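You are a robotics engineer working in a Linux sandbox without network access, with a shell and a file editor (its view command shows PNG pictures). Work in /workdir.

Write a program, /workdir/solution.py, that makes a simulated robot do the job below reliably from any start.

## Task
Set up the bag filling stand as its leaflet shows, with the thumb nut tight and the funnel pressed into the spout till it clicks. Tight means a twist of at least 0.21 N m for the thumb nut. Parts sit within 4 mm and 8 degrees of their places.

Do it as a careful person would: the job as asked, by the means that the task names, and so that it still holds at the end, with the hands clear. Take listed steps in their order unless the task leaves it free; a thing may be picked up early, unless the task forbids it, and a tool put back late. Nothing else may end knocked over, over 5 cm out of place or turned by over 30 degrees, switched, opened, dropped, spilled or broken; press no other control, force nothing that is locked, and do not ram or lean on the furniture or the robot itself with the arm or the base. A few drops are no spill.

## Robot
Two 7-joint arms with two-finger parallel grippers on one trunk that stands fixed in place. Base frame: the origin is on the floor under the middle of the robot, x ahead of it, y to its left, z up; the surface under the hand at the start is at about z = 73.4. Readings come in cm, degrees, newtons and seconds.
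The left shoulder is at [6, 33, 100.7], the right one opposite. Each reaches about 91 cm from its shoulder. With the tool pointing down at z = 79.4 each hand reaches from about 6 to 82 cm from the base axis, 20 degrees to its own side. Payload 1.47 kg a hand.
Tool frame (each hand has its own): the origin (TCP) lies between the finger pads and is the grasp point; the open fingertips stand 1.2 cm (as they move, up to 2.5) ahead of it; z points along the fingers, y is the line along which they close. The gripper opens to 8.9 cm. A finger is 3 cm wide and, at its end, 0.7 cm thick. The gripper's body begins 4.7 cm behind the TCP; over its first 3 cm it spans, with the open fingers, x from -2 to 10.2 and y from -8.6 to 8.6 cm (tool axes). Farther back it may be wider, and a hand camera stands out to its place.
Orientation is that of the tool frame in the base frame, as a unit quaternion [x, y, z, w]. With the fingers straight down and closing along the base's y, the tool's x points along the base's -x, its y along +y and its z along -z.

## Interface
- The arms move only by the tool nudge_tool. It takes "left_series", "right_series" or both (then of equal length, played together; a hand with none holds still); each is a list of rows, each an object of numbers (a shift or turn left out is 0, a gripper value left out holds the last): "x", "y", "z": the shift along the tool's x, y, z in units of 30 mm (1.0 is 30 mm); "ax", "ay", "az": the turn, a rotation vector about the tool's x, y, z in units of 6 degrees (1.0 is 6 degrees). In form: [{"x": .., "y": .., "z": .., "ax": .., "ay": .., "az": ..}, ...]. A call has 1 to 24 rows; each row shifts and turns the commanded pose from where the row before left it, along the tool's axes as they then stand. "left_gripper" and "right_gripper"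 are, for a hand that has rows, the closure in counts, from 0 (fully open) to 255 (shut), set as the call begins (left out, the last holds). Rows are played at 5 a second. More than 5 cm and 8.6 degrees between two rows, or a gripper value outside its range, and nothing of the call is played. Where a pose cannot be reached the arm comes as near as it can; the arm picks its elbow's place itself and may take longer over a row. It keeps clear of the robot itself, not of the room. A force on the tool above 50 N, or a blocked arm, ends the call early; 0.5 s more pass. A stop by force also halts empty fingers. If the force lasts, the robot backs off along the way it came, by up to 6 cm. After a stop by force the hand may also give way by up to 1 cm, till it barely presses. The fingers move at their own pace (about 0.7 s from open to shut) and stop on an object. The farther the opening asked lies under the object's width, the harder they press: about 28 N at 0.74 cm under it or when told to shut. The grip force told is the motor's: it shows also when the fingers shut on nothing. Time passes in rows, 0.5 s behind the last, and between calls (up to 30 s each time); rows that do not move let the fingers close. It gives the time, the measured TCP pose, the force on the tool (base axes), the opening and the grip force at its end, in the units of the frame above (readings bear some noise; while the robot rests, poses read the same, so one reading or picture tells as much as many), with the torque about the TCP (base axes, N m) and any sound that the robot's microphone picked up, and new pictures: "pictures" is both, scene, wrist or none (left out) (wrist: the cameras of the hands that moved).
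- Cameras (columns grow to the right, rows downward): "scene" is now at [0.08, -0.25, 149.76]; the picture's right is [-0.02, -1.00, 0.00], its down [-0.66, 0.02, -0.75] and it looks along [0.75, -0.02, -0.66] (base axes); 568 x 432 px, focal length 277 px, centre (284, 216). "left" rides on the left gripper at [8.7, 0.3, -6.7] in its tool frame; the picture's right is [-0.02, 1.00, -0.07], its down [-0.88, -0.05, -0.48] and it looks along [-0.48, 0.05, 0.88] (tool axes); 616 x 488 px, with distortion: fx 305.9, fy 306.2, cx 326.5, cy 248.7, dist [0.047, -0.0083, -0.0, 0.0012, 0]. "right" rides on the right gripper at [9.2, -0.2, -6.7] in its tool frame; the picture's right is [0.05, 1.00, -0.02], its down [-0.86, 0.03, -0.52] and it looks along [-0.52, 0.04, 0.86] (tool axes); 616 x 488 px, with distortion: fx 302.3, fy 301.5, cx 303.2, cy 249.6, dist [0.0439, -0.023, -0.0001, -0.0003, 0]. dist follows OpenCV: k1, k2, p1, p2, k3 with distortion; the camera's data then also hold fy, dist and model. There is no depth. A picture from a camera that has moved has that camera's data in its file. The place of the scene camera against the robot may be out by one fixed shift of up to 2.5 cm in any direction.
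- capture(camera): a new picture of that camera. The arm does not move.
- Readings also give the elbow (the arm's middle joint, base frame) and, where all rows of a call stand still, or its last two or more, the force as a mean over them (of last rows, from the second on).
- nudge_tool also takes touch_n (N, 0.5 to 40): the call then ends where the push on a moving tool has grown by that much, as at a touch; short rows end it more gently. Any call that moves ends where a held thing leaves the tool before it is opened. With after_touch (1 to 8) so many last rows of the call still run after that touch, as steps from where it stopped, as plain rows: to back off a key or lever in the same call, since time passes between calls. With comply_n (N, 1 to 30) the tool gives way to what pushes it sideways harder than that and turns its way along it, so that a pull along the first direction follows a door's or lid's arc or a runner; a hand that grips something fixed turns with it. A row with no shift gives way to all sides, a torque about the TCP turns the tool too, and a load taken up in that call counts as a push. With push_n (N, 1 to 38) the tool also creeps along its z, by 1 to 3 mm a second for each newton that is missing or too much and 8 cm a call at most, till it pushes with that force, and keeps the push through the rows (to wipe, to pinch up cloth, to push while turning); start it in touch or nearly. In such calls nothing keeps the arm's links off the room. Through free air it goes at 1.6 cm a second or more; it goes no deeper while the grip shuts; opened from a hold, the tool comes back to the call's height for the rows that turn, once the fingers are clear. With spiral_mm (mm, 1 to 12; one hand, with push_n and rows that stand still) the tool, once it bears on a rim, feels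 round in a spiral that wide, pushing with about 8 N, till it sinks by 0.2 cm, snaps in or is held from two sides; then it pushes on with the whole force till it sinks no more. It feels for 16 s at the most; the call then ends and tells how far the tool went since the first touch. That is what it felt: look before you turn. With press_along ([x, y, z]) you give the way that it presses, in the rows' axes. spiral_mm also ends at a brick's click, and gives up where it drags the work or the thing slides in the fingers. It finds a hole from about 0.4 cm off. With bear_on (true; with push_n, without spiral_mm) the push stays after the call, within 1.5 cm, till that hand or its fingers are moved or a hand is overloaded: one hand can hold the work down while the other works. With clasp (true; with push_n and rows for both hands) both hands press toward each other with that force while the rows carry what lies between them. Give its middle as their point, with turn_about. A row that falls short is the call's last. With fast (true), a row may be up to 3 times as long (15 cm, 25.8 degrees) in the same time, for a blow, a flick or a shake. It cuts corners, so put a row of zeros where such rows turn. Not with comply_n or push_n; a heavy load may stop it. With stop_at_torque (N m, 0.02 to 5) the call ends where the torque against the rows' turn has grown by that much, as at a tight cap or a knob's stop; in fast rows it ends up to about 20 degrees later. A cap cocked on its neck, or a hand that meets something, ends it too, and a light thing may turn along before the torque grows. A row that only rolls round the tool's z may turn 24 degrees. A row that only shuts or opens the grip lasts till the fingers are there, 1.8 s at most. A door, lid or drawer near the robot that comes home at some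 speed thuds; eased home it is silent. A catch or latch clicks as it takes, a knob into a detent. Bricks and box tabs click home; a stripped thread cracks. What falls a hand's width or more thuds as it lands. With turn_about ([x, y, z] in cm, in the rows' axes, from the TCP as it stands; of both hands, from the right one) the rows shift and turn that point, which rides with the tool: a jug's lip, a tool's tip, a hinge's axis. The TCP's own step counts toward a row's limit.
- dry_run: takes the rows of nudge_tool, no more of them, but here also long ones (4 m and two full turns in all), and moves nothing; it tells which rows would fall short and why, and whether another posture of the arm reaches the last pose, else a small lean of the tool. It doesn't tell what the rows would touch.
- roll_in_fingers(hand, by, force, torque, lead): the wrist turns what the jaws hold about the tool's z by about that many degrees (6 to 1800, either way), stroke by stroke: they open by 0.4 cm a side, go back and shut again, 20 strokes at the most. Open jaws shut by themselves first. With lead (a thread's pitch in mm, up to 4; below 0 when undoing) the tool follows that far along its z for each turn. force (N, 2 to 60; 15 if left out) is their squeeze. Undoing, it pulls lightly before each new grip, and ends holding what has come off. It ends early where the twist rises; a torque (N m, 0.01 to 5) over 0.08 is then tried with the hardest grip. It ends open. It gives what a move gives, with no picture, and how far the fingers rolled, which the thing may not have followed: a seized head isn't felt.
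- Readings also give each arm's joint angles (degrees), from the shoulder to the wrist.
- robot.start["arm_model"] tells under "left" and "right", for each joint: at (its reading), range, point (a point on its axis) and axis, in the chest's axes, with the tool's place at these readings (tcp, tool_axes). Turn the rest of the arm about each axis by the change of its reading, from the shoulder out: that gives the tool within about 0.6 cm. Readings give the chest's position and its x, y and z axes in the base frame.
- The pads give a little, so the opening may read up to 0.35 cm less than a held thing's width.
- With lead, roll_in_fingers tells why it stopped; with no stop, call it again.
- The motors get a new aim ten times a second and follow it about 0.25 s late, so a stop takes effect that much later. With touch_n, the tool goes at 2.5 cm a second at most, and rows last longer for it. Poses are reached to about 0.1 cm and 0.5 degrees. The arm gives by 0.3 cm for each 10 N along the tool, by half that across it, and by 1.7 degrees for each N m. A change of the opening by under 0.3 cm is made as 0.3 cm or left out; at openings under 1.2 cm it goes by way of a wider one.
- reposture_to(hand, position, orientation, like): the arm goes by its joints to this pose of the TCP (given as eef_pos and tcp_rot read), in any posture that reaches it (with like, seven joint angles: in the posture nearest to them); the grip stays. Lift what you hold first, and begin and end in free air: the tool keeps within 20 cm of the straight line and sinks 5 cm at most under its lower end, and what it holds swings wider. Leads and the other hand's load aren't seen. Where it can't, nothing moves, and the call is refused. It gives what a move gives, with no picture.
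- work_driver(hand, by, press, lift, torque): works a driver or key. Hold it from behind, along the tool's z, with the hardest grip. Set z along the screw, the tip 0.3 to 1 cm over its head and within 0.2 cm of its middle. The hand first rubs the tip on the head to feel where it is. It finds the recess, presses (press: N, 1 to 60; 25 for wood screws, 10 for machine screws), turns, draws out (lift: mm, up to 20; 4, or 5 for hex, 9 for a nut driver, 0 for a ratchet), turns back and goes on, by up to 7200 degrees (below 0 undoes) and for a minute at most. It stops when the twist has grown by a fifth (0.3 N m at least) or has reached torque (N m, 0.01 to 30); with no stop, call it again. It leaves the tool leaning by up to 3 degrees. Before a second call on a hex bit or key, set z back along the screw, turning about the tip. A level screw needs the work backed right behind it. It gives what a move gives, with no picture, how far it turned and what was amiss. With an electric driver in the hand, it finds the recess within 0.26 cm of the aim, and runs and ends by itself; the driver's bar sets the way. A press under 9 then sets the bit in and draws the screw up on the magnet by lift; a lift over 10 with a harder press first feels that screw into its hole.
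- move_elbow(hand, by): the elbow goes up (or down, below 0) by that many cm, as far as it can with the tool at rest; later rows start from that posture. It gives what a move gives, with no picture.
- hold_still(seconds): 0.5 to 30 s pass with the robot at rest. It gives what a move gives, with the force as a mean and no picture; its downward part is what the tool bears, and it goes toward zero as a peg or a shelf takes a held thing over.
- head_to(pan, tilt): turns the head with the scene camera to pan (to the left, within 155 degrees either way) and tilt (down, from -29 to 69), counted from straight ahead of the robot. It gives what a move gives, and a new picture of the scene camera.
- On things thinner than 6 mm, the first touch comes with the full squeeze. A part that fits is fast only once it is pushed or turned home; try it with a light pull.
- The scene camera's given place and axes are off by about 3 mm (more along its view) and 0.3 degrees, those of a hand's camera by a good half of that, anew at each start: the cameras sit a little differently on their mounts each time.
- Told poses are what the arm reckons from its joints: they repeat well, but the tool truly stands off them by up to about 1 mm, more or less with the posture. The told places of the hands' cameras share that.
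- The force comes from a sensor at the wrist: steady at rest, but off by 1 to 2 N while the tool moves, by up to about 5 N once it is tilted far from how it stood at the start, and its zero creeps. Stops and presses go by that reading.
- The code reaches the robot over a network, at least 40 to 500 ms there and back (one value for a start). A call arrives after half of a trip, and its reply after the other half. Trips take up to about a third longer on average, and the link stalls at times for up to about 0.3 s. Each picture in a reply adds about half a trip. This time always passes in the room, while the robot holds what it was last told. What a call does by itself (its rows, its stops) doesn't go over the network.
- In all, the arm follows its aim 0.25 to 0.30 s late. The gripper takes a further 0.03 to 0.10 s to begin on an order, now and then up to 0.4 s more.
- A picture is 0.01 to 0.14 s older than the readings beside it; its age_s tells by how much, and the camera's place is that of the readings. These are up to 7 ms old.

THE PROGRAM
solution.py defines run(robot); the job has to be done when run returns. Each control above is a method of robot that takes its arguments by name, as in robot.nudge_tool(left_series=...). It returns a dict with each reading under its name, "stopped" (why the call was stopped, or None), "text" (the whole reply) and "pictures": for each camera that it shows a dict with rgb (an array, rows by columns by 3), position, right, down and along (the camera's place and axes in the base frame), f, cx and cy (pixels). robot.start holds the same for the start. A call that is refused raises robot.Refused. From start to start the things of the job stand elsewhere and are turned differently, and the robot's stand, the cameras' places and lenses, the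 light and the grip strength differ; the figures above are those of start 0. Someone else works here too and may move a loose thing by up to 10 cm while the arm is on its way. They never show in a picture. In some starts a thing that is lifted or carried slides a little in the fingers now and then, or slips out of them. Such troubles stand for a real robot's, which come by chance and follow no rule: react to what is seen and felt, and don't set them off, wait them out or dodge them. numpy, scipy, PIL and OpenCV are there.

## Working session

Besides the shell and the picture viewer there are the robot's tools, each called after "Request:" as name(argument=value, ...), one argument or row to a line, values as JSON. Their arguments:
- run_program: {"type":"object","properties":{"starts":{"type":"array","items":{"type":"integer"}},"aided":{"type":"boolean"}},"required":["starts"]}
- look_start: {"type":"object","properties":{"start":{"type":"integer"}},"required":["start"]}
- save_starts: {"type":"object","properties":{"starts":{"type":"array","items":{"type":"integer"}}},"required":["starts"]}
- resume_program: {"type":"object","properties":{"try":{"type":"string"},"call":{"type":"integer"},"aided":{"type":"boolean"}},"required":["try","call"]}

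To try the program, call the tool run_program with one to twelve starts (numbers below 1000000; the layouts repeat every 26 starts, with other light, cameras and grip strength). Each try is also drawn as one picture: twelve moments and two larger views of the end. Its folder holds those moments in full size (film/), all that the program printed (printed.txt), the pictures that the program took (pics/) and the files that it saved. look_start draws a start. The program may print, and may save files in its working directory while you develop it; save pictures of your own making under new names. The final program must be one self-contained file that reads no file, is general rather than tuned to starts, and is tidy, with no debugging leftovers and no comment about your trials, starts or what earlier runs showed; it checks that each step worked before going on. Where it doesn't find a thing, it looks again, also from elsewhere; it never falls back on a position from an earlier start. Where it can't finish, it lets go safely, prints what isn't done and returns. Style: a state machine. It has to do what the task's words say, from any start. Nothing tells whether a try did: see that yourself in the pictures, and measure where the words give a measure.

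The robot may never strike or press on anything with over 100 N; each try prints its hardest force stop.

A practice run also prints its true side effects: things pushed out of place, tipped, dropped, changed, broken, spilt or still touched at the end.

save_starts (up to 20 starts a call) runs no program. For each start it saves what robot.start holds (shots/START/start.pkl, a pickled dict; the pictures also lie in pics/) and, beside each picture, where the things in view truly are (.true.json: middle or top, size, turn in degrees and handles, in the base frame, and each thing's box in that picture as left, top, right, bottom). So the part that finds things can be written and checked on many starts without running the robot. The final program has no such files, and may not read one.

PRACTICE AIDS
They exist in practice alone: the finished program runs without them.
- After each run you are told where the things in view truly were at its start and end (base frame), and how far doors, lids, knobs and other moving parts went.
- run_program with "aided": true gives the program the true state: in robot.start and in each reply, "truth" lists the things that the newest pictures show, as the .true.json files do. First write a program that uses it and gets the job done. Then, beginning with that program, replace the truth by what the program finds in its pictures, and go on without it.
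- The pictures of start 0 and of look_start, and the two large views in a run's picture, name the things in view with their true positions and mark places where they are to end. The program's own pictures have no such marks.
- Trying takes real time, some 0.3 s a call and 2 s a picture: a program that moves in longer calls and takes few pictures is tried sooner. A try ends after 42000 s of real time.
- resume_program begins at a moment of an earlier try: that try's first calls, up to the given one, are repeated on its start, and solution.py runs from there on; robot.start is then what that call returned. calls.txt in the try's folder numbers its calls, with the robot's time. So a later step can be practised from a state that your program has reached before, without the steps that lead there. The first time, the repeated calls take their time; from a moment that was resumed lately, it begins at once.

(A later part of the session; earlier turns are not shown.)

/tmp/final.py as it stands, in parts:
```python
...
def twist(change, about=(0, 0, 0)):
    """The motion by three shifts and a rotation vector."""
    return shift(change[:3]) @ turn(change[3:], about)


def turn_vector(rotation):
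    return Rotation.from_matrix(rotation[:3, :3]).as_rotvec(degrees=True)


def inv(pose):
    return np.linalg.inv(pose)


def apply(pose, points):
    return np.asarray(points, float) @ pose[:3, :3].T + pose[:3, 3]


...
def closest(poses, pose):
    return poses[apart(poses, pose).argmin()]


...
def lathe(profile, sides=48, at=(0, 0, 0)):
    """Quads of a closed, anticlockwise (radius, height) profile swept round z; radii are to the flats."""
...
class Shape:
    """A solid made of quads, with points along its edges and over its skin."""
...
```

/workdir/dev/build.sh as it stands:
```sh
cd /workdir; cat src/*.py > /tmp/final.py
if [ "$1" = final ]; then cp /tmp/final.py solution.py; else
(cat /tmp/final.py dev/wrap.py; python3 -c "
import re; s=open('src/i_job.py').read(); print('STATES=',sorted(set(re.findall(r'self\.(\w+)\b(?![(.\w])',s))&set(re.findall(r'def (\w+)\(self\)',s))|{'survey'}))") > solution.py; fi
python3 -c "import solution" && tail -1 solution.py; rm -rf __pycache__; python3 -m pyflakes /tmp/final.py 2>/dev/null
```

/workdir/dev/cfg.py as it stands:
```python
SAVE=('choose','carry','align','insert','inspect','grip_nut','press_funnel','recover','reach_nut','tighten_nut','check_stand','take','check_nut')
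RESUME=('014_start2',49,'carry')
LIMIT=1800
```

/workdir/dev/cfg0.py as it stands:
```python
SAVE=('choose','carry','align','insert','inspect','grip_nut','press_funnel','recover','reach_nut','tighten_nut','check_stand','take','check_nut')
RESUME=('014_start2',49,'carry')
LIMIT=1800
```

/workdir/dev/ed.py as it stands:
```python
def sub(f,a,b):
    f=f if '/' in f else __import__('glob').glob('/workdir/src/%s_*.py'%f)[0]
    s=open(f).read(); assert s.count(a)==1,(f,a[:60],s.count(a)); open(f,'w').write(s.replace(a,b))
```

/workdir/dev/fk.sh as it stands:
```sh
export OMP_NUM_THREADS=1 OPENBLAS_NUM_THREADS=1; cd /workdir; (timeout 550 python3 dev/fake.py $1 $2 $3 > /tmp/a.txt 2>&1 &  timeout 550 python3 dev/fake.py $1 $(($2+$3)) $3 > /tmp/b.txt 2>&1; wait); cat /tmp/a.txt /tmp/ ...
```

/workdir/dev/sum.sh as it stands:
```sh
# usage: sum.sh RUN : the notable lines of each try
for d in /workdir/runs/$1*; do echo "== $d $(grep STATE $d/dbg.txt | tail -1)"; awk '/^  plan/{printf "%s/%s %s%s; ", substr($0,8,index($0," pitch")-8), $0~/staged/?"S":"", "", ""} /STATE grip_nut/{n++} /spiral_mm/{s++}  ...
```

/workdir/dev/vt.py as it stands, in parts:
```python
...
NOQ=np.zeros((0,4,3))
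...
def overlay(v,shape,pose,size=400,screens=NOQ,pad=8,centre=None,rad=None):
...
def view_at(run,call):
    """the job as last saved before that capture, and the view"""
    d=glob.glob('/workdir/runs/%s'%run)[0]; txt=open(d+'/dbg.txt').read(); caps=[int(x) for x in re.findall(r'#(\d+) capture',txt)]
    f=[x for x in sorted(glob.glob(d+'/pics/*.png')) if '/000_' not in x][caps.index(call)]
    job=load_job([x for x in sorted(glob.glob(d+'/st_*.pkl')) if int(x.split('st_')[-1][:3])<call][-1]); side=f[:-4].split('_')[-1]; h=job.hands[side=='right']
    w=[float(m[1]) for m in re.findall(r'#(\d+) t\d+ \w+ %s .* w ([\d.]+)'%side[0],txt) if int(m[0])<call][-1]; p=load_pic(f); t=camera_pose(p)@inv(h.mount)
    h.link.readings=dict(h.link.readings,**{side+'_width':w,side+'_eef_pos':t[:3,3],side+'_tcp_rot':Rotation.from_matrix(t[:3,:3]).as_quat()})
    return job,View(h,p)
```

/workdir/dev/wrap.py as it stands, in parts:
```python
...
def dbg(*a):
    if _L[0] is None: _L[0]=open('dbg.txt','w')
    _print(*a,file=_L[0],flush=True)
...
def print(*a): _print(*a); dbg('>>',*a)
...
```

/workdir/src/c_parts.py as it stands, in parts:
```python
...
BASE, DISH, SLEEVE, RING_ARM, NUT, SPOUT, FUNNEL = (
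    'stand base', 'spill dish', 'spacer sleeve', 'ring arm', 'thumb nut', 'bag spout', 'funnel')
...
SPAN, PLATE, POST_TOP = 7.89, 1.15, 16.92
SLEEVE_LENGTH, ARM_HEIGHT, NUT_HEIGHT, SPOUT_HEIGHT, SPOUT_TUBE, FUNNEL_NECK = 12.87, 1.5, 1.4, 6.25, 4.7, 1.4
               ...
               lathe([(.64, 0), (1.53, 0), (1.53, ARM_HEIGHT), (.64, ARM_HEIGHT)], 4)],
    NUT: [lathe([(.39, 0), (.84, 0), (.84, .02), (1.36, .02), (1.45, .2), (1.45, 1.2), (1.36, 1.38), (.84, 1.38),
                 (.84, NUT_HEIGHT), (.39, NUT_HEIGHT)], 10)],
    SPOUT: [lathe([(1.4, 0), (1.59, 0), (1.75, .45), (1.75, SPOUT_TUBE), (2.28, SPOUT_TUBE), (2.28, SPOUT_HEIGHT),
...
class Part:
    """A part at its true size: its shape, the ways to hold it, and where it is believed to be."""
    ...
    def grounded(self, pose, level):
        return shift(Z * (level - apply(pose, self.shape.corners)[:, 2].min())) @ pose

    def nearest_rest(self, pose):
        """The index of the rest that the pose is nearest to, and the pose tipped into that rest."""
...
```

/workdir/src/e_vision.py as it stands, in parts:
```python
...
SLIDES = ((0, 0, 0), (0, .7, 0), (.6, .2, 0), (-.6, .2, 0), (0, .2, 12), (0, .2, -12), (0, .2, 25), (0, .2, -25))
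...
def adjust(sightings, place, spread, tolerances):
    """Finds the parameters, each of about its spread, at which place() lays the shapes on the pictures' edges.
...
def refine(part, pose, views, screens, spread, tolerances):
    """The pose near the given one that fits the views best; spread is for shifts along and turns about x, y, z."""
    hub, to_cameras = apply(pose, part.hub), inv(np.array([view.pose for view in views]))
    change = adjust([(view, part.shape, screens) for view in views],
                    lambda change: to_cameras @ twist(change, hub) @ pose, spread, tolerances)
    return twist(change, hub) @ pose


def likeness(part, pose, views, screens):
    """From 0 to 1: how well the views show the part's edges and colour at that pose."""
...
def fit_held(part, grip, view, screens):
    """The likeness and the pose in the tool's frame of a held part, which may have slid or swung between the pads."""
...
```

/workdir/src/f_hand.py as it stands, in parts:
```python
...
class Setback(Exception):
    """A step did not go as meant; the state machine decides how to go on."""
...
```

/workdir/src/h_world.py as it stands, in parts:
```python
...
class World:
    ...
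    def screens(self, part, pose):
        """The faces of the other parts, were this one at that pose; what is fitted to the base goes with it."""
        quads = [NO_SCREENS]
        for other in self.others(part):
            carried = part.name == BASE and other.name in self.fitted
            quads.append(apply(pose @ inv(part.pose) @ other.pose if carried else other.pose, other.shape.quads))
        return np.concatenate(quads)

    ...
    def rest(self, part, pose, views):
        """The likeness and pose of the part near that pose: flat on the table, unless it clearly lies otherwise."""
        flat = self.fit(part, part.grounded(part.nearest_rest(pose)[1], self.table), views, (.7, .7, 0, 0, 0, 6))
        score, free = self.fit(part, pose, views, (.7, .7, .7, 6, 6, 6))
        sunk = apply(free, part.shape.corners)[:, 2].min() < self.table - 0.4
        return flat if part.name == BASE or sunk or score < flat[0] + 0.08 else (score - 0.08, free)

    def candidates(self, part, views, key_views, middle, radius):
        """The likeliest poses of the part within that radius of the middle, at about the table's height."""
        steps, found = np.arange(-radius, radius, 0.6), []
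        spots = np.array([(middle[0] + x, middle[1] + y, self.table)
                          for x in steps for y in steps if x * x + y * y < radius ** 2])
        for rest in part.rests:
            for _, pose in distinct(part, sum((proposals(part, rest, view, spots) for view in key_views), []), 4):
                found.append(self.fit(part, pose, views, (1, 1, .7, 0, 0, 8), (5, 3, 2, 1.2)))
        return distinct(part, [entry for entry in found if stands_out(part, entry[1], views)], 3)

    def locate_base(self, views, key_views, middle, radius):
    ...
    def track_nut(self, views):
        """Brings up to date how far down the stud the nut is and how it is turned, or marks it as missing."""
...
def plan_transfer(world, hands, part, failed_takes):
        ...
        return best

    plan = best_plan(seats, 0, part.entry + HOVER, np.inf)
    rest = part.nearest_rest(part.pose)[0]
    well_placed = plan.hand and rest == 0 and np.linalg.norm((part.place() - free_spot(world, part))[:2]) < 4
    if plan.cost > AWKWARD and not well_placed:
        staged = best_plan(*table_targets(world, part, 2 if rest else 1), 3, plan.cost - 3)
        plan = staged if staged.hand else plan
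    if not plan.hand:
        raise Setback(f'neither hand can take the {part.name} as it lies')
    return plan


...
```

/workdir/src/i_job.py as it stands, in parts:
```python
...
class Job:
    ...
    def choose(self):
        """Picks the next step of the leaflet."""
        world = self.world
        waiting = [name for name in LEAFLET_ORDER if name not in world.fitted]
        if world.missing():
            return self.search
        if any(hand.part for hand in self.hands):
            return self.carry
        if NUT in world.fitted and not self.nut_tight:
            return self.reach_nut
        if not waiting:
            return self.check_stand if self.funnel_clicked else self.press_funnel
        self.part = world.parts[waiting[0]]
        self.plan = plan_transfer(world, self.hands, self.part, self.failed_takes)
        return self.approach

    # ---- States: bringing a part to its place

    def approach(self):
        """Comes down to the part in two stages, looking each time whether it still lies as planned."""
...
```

```bash
cd /workdir && cat > /tmp/t1.py <<'E'
exec(open('/workdir/dev/vt.py').read())
ims=[]
for run,c in (('020_start10',128),('020_start10',130),('020_start12',130)):
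    job,v=view_at(run,c); h=v.hand; p=Part(NUT,job.world.scale); scr=job.world.screens(h.part,h.part.pose)
    g0=inv(closest(np.array([k.pose for k in p.holds]),job.plan.hold.pose))
    tool,pads=v.told@inv(h.mount),1.7*Z
    def fit(guess,spread,tol):
        ch=adjust([(v,p.shape,scr)],lambda ch:[inv(v.pose)@tool@twist(ch,pads)@guess],spread,tol); f=twist(ch,pads)@guess
        d=f@inv(g0); print('  %.3f'%likeness(p,tool@f,[v],scr),apply(d,pads)-pads,turn_vector(d)); return f
    print(run,c)
    a=fit(g0,(.1,.04,.06,1,1.5,1),(6,4,2.5,1.5,1)); b=fit(g0,(.15,.1,.1,3,2,1.5),(12,8,5,3,2,1.2))
    for x,z,an in SLIDES: fit(twist((x,0,z,0,an,0),pads)@g0,(.4,.06,.4,2,8,1.5),(12,8,5,3,2,1.2))
    s,g=fit_held(p,g0,v,scr)
    ims+=[overlay(v,p.shape,tool@a,330,scr,30),overlay(v,p.shape,tool@g,330,scr,30)]
cv2.imwrite('/workdir/dev/m.png',np.vstack([np.hstack(ims[0::2]),np.hstack(ims[1::2])]))
E
python3 /tmp/t1.py
```

```text
020_start10 128
  0.615 [0.06 0.03 0.03] [ 0.07 -0.1  -0.18]
  0.641 [0.06 0.04 0.03] [ 0.41 -0.13 -0.19]
  0.654 [0.03 0.03 0.06] [ 0.24 -0.67 -0.23]
  0.610 [-0.16  0.03  0.24] [-0.12 -2.49 -0.29]
  0.619 [ 0.12  0.03 -0.02] [ 0.06  0.1  -0.02]
  0.599 [-0.16  0.03  0.24] [ 0.1  -2.23 -0.43]
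  0.618 [0.04 0.03 0.05] [ 0.11  0.31 -0.23]
  0.631 [-0.08  0.03  0.17] [ 0.1  -2.76 -0.27]
  0.219 [-0.12  0.03  0.04] [-0.61 23.59 -0.11]
  0.706 [-0.18  0.03  0.29] [-0.24 -7.15 -0.2 ]
020_start10 130
  0.682 [0.04 0.03 0.04] [ 0.05  0.49 -0.11]
  0.680 [0.02 0.03 0.06] [ 0.43  0.32 -0.09]
  0.699 [-0.11  0.03  0.18] [ 0.21 -0.71 -0.27]
  0.702 [-0.23  0.03  0.29] [-0.04 -1.83 -0.24]
  0.685 [0.01 0.03 0.07] [0.1  0.42 0.04]
  0.703 [-0.24  0.03  0.29] [ 0.17 -1.67 -0.39]
  0.699 [-0.09  0.03  0.16] [ 0.15  0.22 -0.26]
  0.702 [-0.18  0.03  0.24] [ 0.1  -2.06 -0.22]
  0.504 [-0.17  0.02 -0.04] [-0.08 16.74 -0.1 ]
  0.408 [0.29 0.02 0.27] [  0.   -29.6   -0.26]
020_start12 130
  0.721 [-0.04 -0.   -0.  ] [-0.07  0.07  0.12]
  0.721 [-0.05 -0.    0.  ] [-0.28  0.    0.22]
  0.718 [-0.09  0.    0.04] [-0.21 -0.39  0.21]
  0.724 [-0.16  0.    0.11] [-0.24 -1.05  0.21]
  0.715 [-0.04 -0.   -0.  ] [-0.15 -0.01  0.17]
  0.722 [-0.17  0.    0.11] [-0.25 -0.98  0.19]
  0.714 [-0.09  0.    0.04] [-0.19  0.25  0.19]
  0.717 [-0.14  0.    0.09] [-0.29 -1.39  0.19]
  0.567 [-0.18 -0.   -0.15] [-0.3  16.41  0.04]
  0.433 [ 0.34 -0.    0.01] [  0.06 -27.59   0.13]
```

View /workdir/dev/m.png

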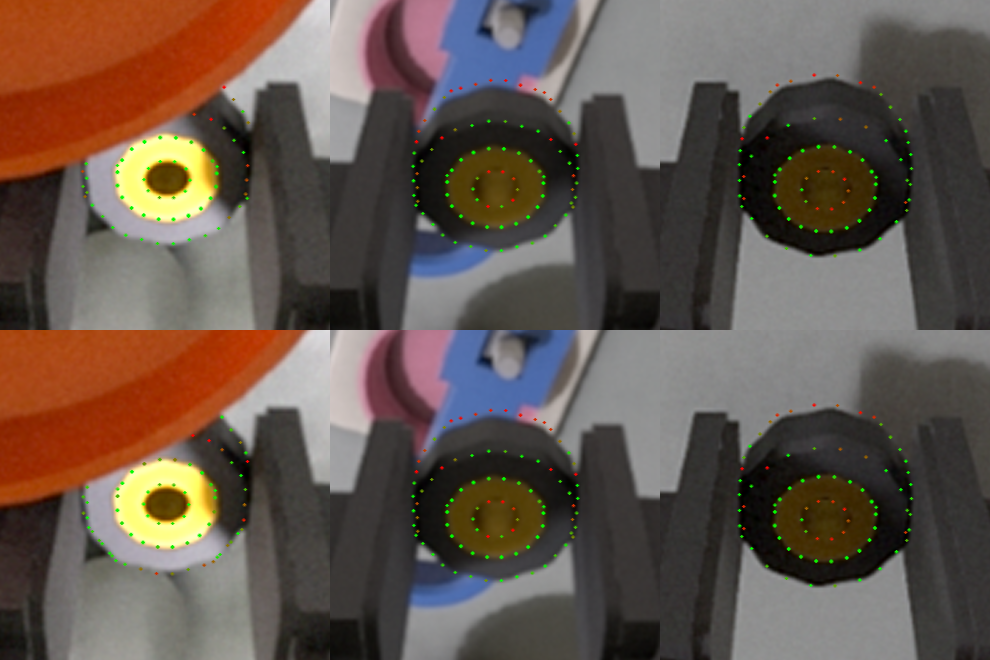

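```bash
cd /workdir && cat > /tmp/t1.py <<'E'
exec(open('/workdir/dev/vt.py').read())
ims=[]
for run in ('020_start10','020_start12','020_start8','019_start4','019_start0','020_start7'):
    txt=open('runs/%s/dbg.txt'%run).read()
    seg=txt[txt.index('STATE check_nut'):]; caps=[int(x) for x in re.findall(r'#(\d+) capture',seg)[:2]]
    seg=txt[txt.index('STATE grip_nut'):]; c2=[int(x) for x in re.findall(r'#(\d+) capture',seg)[:3]]
    for c in (caps[1],c2[1]):
        job,v=view_at(run,c); w=job.world; w.track_nut([v]); p=w.parts[NUT]
        ims.append(overlay(v,p.shape,p.pose,300,w.screens(p,p.pose),8))
cv2.imwrite('/workdir/dev/m.png',np.vstack([np.hstack(ims[i:i+4]) for i in (0,4,8)]))
E
python3 /tmp/t1.py; cat dev/t_dims.py | head -40 | cut -c1-220; grep -h -A8 '"thumb nut"' shots/*/pics/*scene.true.json | head -30 | tr -d '\n ' | cut -c1-600
```

```text
exec(open('/workdir/dev/vt.py').read())
Shape._sample_skin=lambda s:None
D={BASE:dict(x0=-13.2,x1=2.5,hw=6.2,pl=1.2,sp=7.85,ri=3.95,ro=4.35,rh=1.45,pw=.57,pz=15.25,pw2=.42,pz2=15.5,sr=.35,top=17.0),
 DISH:dict(r0=3.8,r1=4.4,h=2.5,r2=4.12,r3=3.55,f=.3),
 SLEEVE:dict(r=1.3,h=12.9,ri=.88),
 RING_ARM:dict(ri=1.8,ro=2.67,h=1.52,rc=2.0,hc=1.3,sp=7.85,w=1.03,b=1.52,s=.62),
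 NUT:dict(r0=1.3,r=1.45,c=.2,h=1.42,ry=.85,ri=.36),
 SPOUT:dict(r0=1.45,r=1.72,c=.6,t=4.6,R=2.29,h=6.3,rc=1.55,ri=1.4),
 FUNNEL:dict(rn=1.42,n=1.5,rc=1.95,c=2.4,R=5.15,k=5.9,h=7.6,Ri=4.9,ki=6.0,rt=1.1,t=2.4,rb=1.1)}
def pieces(n,d):
    g=type('o',(),d)
    if n==BASE: return [cuboid((g.x0,-g.hw,0),(g.x1,g.hw,g.pl)),lathe([(g.ri,g.pl),(g.ro,g.pl),(g.ro,g.rh),(g.ri,g.rh)],at=-g.sp*X),lathe([(0,g.pl),(g.pw,g.pl),(g.pw,g.pz),(g.pw2,g.pz2),(0,g.pz2)],4),lathe([(0,g.pz2),(g.
    if n==DISH: return [lathe([(0,0),(g.r0,0),(g.r1,g.h),(g.r2,g.h),(g.r3,g.f),(0,g.f)])]
    if n==SLEEVE: return [lathe([(g.ri,0),(g.r,0),(g.r,g.h),(g.ri,g.h)],32)]
    if n==RING_ARM: return [lathe([(g.ri,0),(g.ro,0),(g.ro,g.h),(g.rc,g.h),(g.ri,g.hc)],at=-g.sp*X),cuboid((-5.4,-g.w,0),(-g.b,g.w,g.h)),lathe([(g.s,0),(g.b,0),(g.b,g.h),(g.s,g.h)],4)]
    if n==NUT: return [lathe([(g.ri,0),(g.r0,0),(g.r,g.c),(g.r,g.h-g.c),(g.r0,g.h),(g.ry,g.h),(g.ry,g.h+.02),(g.ri,g.h+.02)],10)]
    if n==SPOUT: return [lathe([(g.ri,0),(g.r0,0),(g.r,g.c),(g.r,g.t),(g.R,g.t),(g.R,g.h),(g.rc,g.h)],32)]
    if n==FUNNEL: return [lathe([(g.rb,0),(g.rn,0),(g.rn,g.n),(g.rc,g.n),(g.rc,g.c),(1.5,g.c),(g.R,g.k),(g.R,g.h),(g.Ri,g.h),(g.Ri,g.ki),(g.rt,g.t)])]
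K=[(n,k) for n in D for k in D[n]]; D0=np.array([D[n][k] for n,k in K])
ST={}
for S in (0,1,3,6,9):
    L=load_log(S); H,V=views_of(L)
    for v in V: del v.tones
    T,s,table=truth_of(L); P=[Part(n,s) for n in PIECES if T[TN.get(n,n)]['tilt']==0]
    for p in P: p.pose=true_pose(T,p); p.pose[2,3]=table
    si=[]
    for j,v in enumerate(V):
        for i,p in enumerate(P):
            o=v.truth.get(TN.get(p.name,p.name))
            if o is None or np.abs(np.subtract(o['centre'],T[TN.get(p.name,p.name)]['centre'])).max()>.2: continue
            si.append((j,i))
    spread=np.array([.2,.2,.3,.3,.3,.3]*2+[.002,.03]+[.04,.04,.4]*len(P)+[.06,.06,.06,.1,.1,.1]*len(V))
    ST[S]=(V,P,s,si,spread,np.zeros(len(spread)))
for tol in (4,3,2,2,1.5,1.5,1,1,1,.8,.8,.8):
    SH={n:Shape(*pieces(n,D[n])) for n in D}; DP={}
    for n,k in K:
        for h in (.01,-.01,.002,-.002):
            e=Shape(*pieces(n,{**D[n],k:D[n][k]+h})).edge_points
            if len(e)==len(SH[n].edge_points):
                d=(e-SH[n].edge_points)/h; d-=SH[n].edge_ways*(d*SH[n].edge_ways).sum(1)[:,None]; DP[n,k]=d; break
{"time_s":0.0,"things":[{"name":"spilldish","centre":[65.5,15.8,74.7],"size":[8.8,8.8,2.5],"yaw":63.0,"tilt":0,"foot_top_z":[73.4,75.9],"box":[221,240,247,263]},{"name":"spacersleeve","centre":[69.5,5.2,79.9],"size":[2.6,2.6,12.9],"yaw":-119.0,"tilt":0,"foot_top_z":[73.4,86.3],"box":[260,216,269,248]},{"name":"ringarm","centre":[53.0,7.8,74.2],"size":[5.3,12.1,1.5],"yaw":168.0,"tilt":0,"foot_top_z":[73.4,74.9],"box":[237,272,275,290]},{"name":"bagspout","centre":[52.0,-21.5,76.6],"size":[4.6,4.6,6.3],"yaw":6.0,"tilt":0,"foot_top_z":[73.4,79.7],"box":[342,266,358,288]},{"name":"thumbnut","centr
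```

View /workdir/dev/m.png

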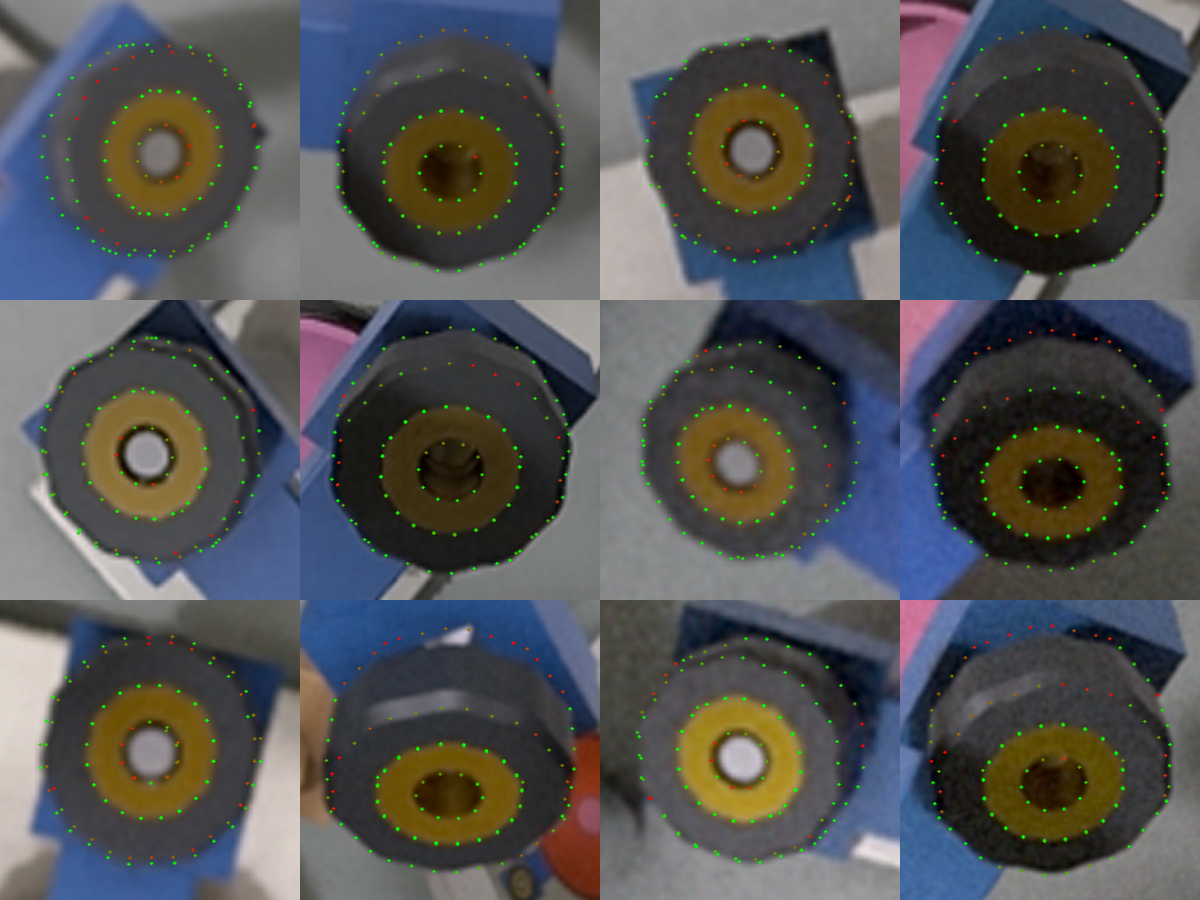

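```bash
cd /workdir && cat > /tmp/t1.py <<'E'
exec(open('/workdir/dev/vt.py').read())
S=[]
for run in ('020_start10','020_start12','020_start8','019_start4','019_start0','020_start7','019_start1','019_start5','020_start9','020_start28'):
    txt=open('runs/%s/dbg.txt'%run).read()
    seg=txt[txt.index('STATE grip_nut'):]; c2=[int(x) for x in re.findall(r'#(\d+) capture',seg)[:9]]
    for c in (c2[1],c2[7]):
        job,v=view_at(run,c); w=job.world; w.track_nut([v]); p=w.parts[NUT]
        S.append([v,w.scale,p.pose,Part(NUT,w.scale)])
def shape(d,s):
    g=type('o',(),d)
    return Shape(s*lathe([(g.ry,g.b),(g.r0,g.b),(g.r,g.b+g.c),(g.r,g.h-g.c),(g.r0,g.h),(g.ry,g.h)],10)[[i for i in range(60) if i<50]], s*lathe([(g.ri,0),(g.ry,0),(g.ry,1.4),(g.ri,1.4)],20))
def shape(d,s):
    g=type('o',(),d)
    return Shape(s*lathe([(g.ri,0),(g.ry,0),(g.ry,g.b),(g.r0,g.b),(g.r,g.b+g.c),(g.r,g.h-g.c),(g.r0,g.h),(g.ry,g.h),(g.ry,1.4),(g.ri,1.4)],10))
d=dict(ri=.39,ry=.84,b=.02,r0=1.36,r=1.45,c=.18,h=1.38)
def ev(d,keep=False):
    t=[];z=[]
    for e in S:
        v,s,pose,p=e; p.shape=shape(d,s); q=refine(p,pose,[v],NOQ,(.03,.03,.2,0,0,8),(2.5,1.5,1)); t.append(likeness(p,q,[v],NOQ)); z.append(q[2,3]-pose[2,3])
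    if keep: print(np.array(t),np.mean(z))
    return np.mean(t)
print(ev(d,1))
for b in (.1,.2,.3,.4): print(b,ev(dict(d,b=b)))
d['b']=.25; best=ev(d)
for step in (.04,.02,.01):
    for k in d:
        for sg in (1,-1):
            for _ in range(4):
                e=dict(d,**{k:d[k]+sg*step})
                if e['h']>1.39: break
                sc=ev(e)
                if sc>best+.001: best,d=sc,e
                else: break
    print(best,{k:round(x,2) for k,x in d.items()},flush=True)
ev(d,1)
ims=[overlay(v,p.shape,refine(p,pose,[v],NOQ,(.03,.03,.2,0,0,8),(2.5,1.5,1)),300,NOQ,8) for v,s,pose,p in S[::2][:8]]
cv2.imwrite('/workdir/dev/m.png',np.vstack([np.hstack(ims[i:i+4]) for i in (0,4)]))
E
timeout 500 python3 /tmp/t1.py
```

```text
[0.75 0.74 0.76 0.76 0.76 0.74 0.73 0.73 0.73 0.7  0.71 0.72 0.71 0.72 0.78 0.77 0.75 0.73 0.68 0.69] -0.012915415125223716
0.7329015474522411
0.1 0.751108304347136
0.2 0.7625652194279039
0.3 0.7473799582972912
0.4 0.7153484628411612
0.7713483626588518 {'ri': 0.39, 'ry': 0.84, 'b': 0.21, 'r0': 1.32, 'r': 1.45, 'c': 0.18, 'h': 1.38}
0.7806951869433043 {'ri': 0.41, 'ry': 0.84, 'b': 0.21, 'r0': 1.34, 'r': 1.47, 'c': 0.18, 'h': 1.38}
0.7863050703776295 {'ri': 0.41, 'ry': 0.83, 'b': 0.21, 'r0': 1.34, 'r': 1.46, 'c': 0.18, 'h': 1.39}
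[0.8  0.81 0.78 0.78 0.78 0.79 0.79 0.78 0.79 0.81 0.8  0.8  0.77 0.78 0.8  0.78 0.79 0.77 0.76 0.78] -0.007433089024823402
```

View /workdir/dev/m.png

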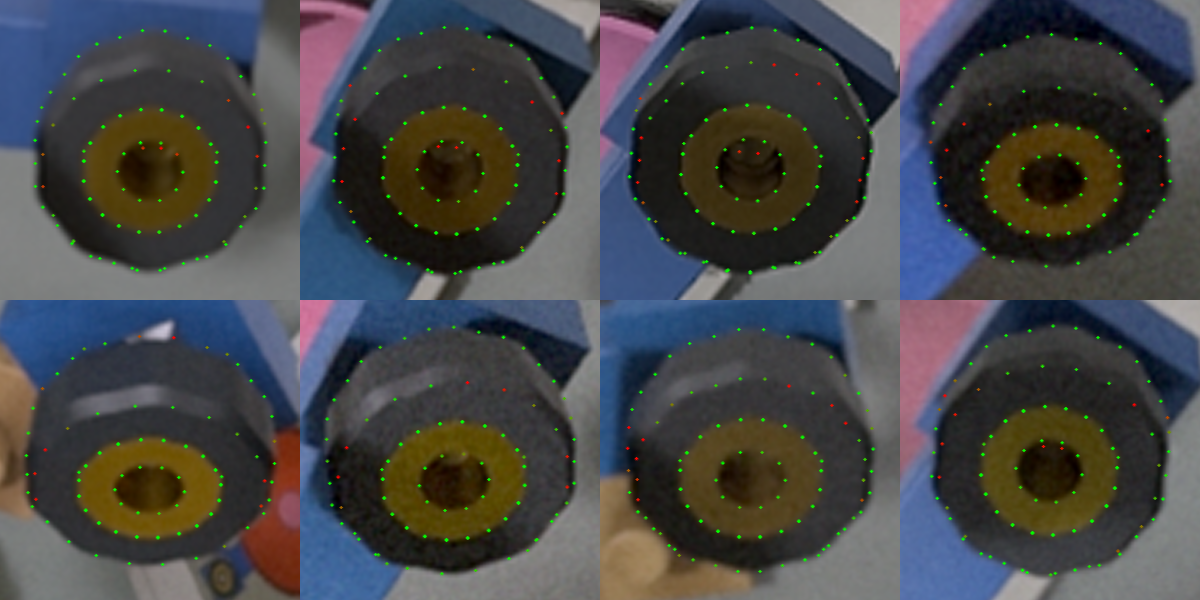

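```bash
cd /workdir && cat > /tmp/e.py <<'E'
exec(open('dev/ed.py').read())
sub('c','''    NUT: [lathe([(.39, 0), (.84, 0), (.84, .02), (1.36, .02), (1.45, .2), (1.45, 1.2), (1.36, 1.38), (.84, 1.38),
                 (.84, NUT_HEIGHT), (.39, NUT_HEIGHT)], 10)],''','''    NUT: [lathe([(.41, 0), (.83, 0), (.83, .21), (1.34, .21), (1.46, .39), (1.46, 1.2), (1.34, 1.39), (.83, 1.39),
                 (.83, NUT_HEIGHT), (.41, NUT_HEIGHT)], 10)],''')
sub('h','''        """The likeness and pose of the part near that pose: flat on the table, unless it clearly lies otherwise."""
        flat = self.fit(part, part.grounded(part.nearest_rest(pose)[1], self.table), views, (.7, .7, 0, 0, 0, 6))
        score, free = self.fit(part, pose, views, (.7, .7, .7, 6, 6, 6))
        sunk = apply(free, part.shape.corners)[:, 2].min() < self.table - 0.4
        return flat if part.name == BASE or sunk or score < flat[0] + 0.08 else (score - 0.08, free)
''','''        """The likeness and pose of the part near that pose: flat on the table, unless it clearly lies otherwise."""
        flat = self.fit(part, part.grounded(part.nearest_rest(pose)[1], self.table), views, (.7, .7, 0, 0, 0, 6))
        if part.name == BASE:
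            return flat
        score, free = self.fit(part, pose, views, (.7, .7, .7, 6, 6, 6))
        if self.sunk(part, flat[1]):
            return score * (not self.sunk(part, free)), free
        return flat if self.sunk(part, free) or score < flat[0] + 0.08 else (score - 0.08, free)

    def sunk(self, part, pose):
        """Whether the part, at that pose, would reach into the table or into the base's plate."""
        base = self.parts[BASE]
        skin = apply(inv(base.pose) @ pose, part.shape.skin)
        on_plate = ((skin > base.shape.low + 0.4) & (skin < base.shape.high - 0.4))[:, :2].all(1)
        return bool((skin[:, 2] < self.scale * PLATE * on_plate - 0.4).any())
''')
sub('h','''    if not plan.hand:
        raise Setback(f'neither hand can take the {part.name} as it lies')
    return plan
''','''    return plan
''')
sub('i','''self.part, self.failed_takes)
        return self.approach
''','''self.part, self.failed_takes)
        if not self.plan.hand:
            self.part.found = False
            raise Setback(f'neither hand can take the {self.part.name} as it lies')
        return self.approach
''')
E
python3 /tmp/e.py && python3 dev/t_held.py nut,dish,sleeve,arm,spout,funnel | cut -c1-220 && sh dev/fk.sh n 0 6 2>&1 | tail -8 | cut -c1-200
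```

```text
nut 22 mean [ 0.77  0.02 -0.01  0.03  0.48] sd [0.03 0.05 0.05 0.06 0.38] max [0.83 0.12 0.11 0.17 1.12] min score 0.72
dish 33 mean [ 0.67 -0.01  0.01  0.05 -0.29] sd [0.05 0.07 0.07 0.11 0.35] max [0.74 0.15 0.14 0.25 0.8 ] min score 0.53
sleeve 22 mean [ 0.6  -0.01  0.01  0.04  0.23] sd [0.03 0.05 0.06 0.07 0.28] max [0.69 0.12 0.12 0.16 0.63] min score 0.54
arm 24 mean [ 0.57 -0.01 -0.02  0.07  0.09] sd [0.03 0.05 0.06 0.07 0.48] max [0.63 0.15 0.12 0.18 0.88] min score 0.49
spout 23 mean [ 0.59 -0.01 -0.03  0.03  0.11] sd [0.06 0.04 0.05 0.08 0.45] max [0.68 0.09 0.12 0.19 0.94] min score 0.43
funnel 22 mean [ 0.67 -0.   -0.01  0.06  0.07] sd [0.06 0.05 0.05 0.08 0.32] max [0.77 0.14 0.13 0.22 0.61] min score 0.55
n ok 12 of 12
3 ok   406/8s [58 12] !LIMIT survey right [-84 -10 116 116   5  51  74] from [-40 -21   0 125   0  76 -40] slack 20.2 err 2.7 row 15/22 dis0:r3.8 sle0:l1.6 arm0:l1.6 nut0:l1.1 sw240/0 spo0:l2.4 fun0:l
```

```bash
cd /workdir && sed -i 's/LIMIT=1800/LIMIT=3600/' dev/cfg0.py && cp dev/cfg0.py dev/cfg.py && sh dev/build.sh && df -h /workdir | tail -1 && du -sh runs
```

```text
STATES= ['align', 'approach', 'carry', 'check_nut', 'check_stand', 'choose', 'grip_nut', 'insert', 'inspect', 'press_funnel', 'put_back', 'reach_nut', 'recover', 'search', 'set_down', 'survey', 'swing_back', 'take', 'tighten_nut', 'turn_nut']
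```

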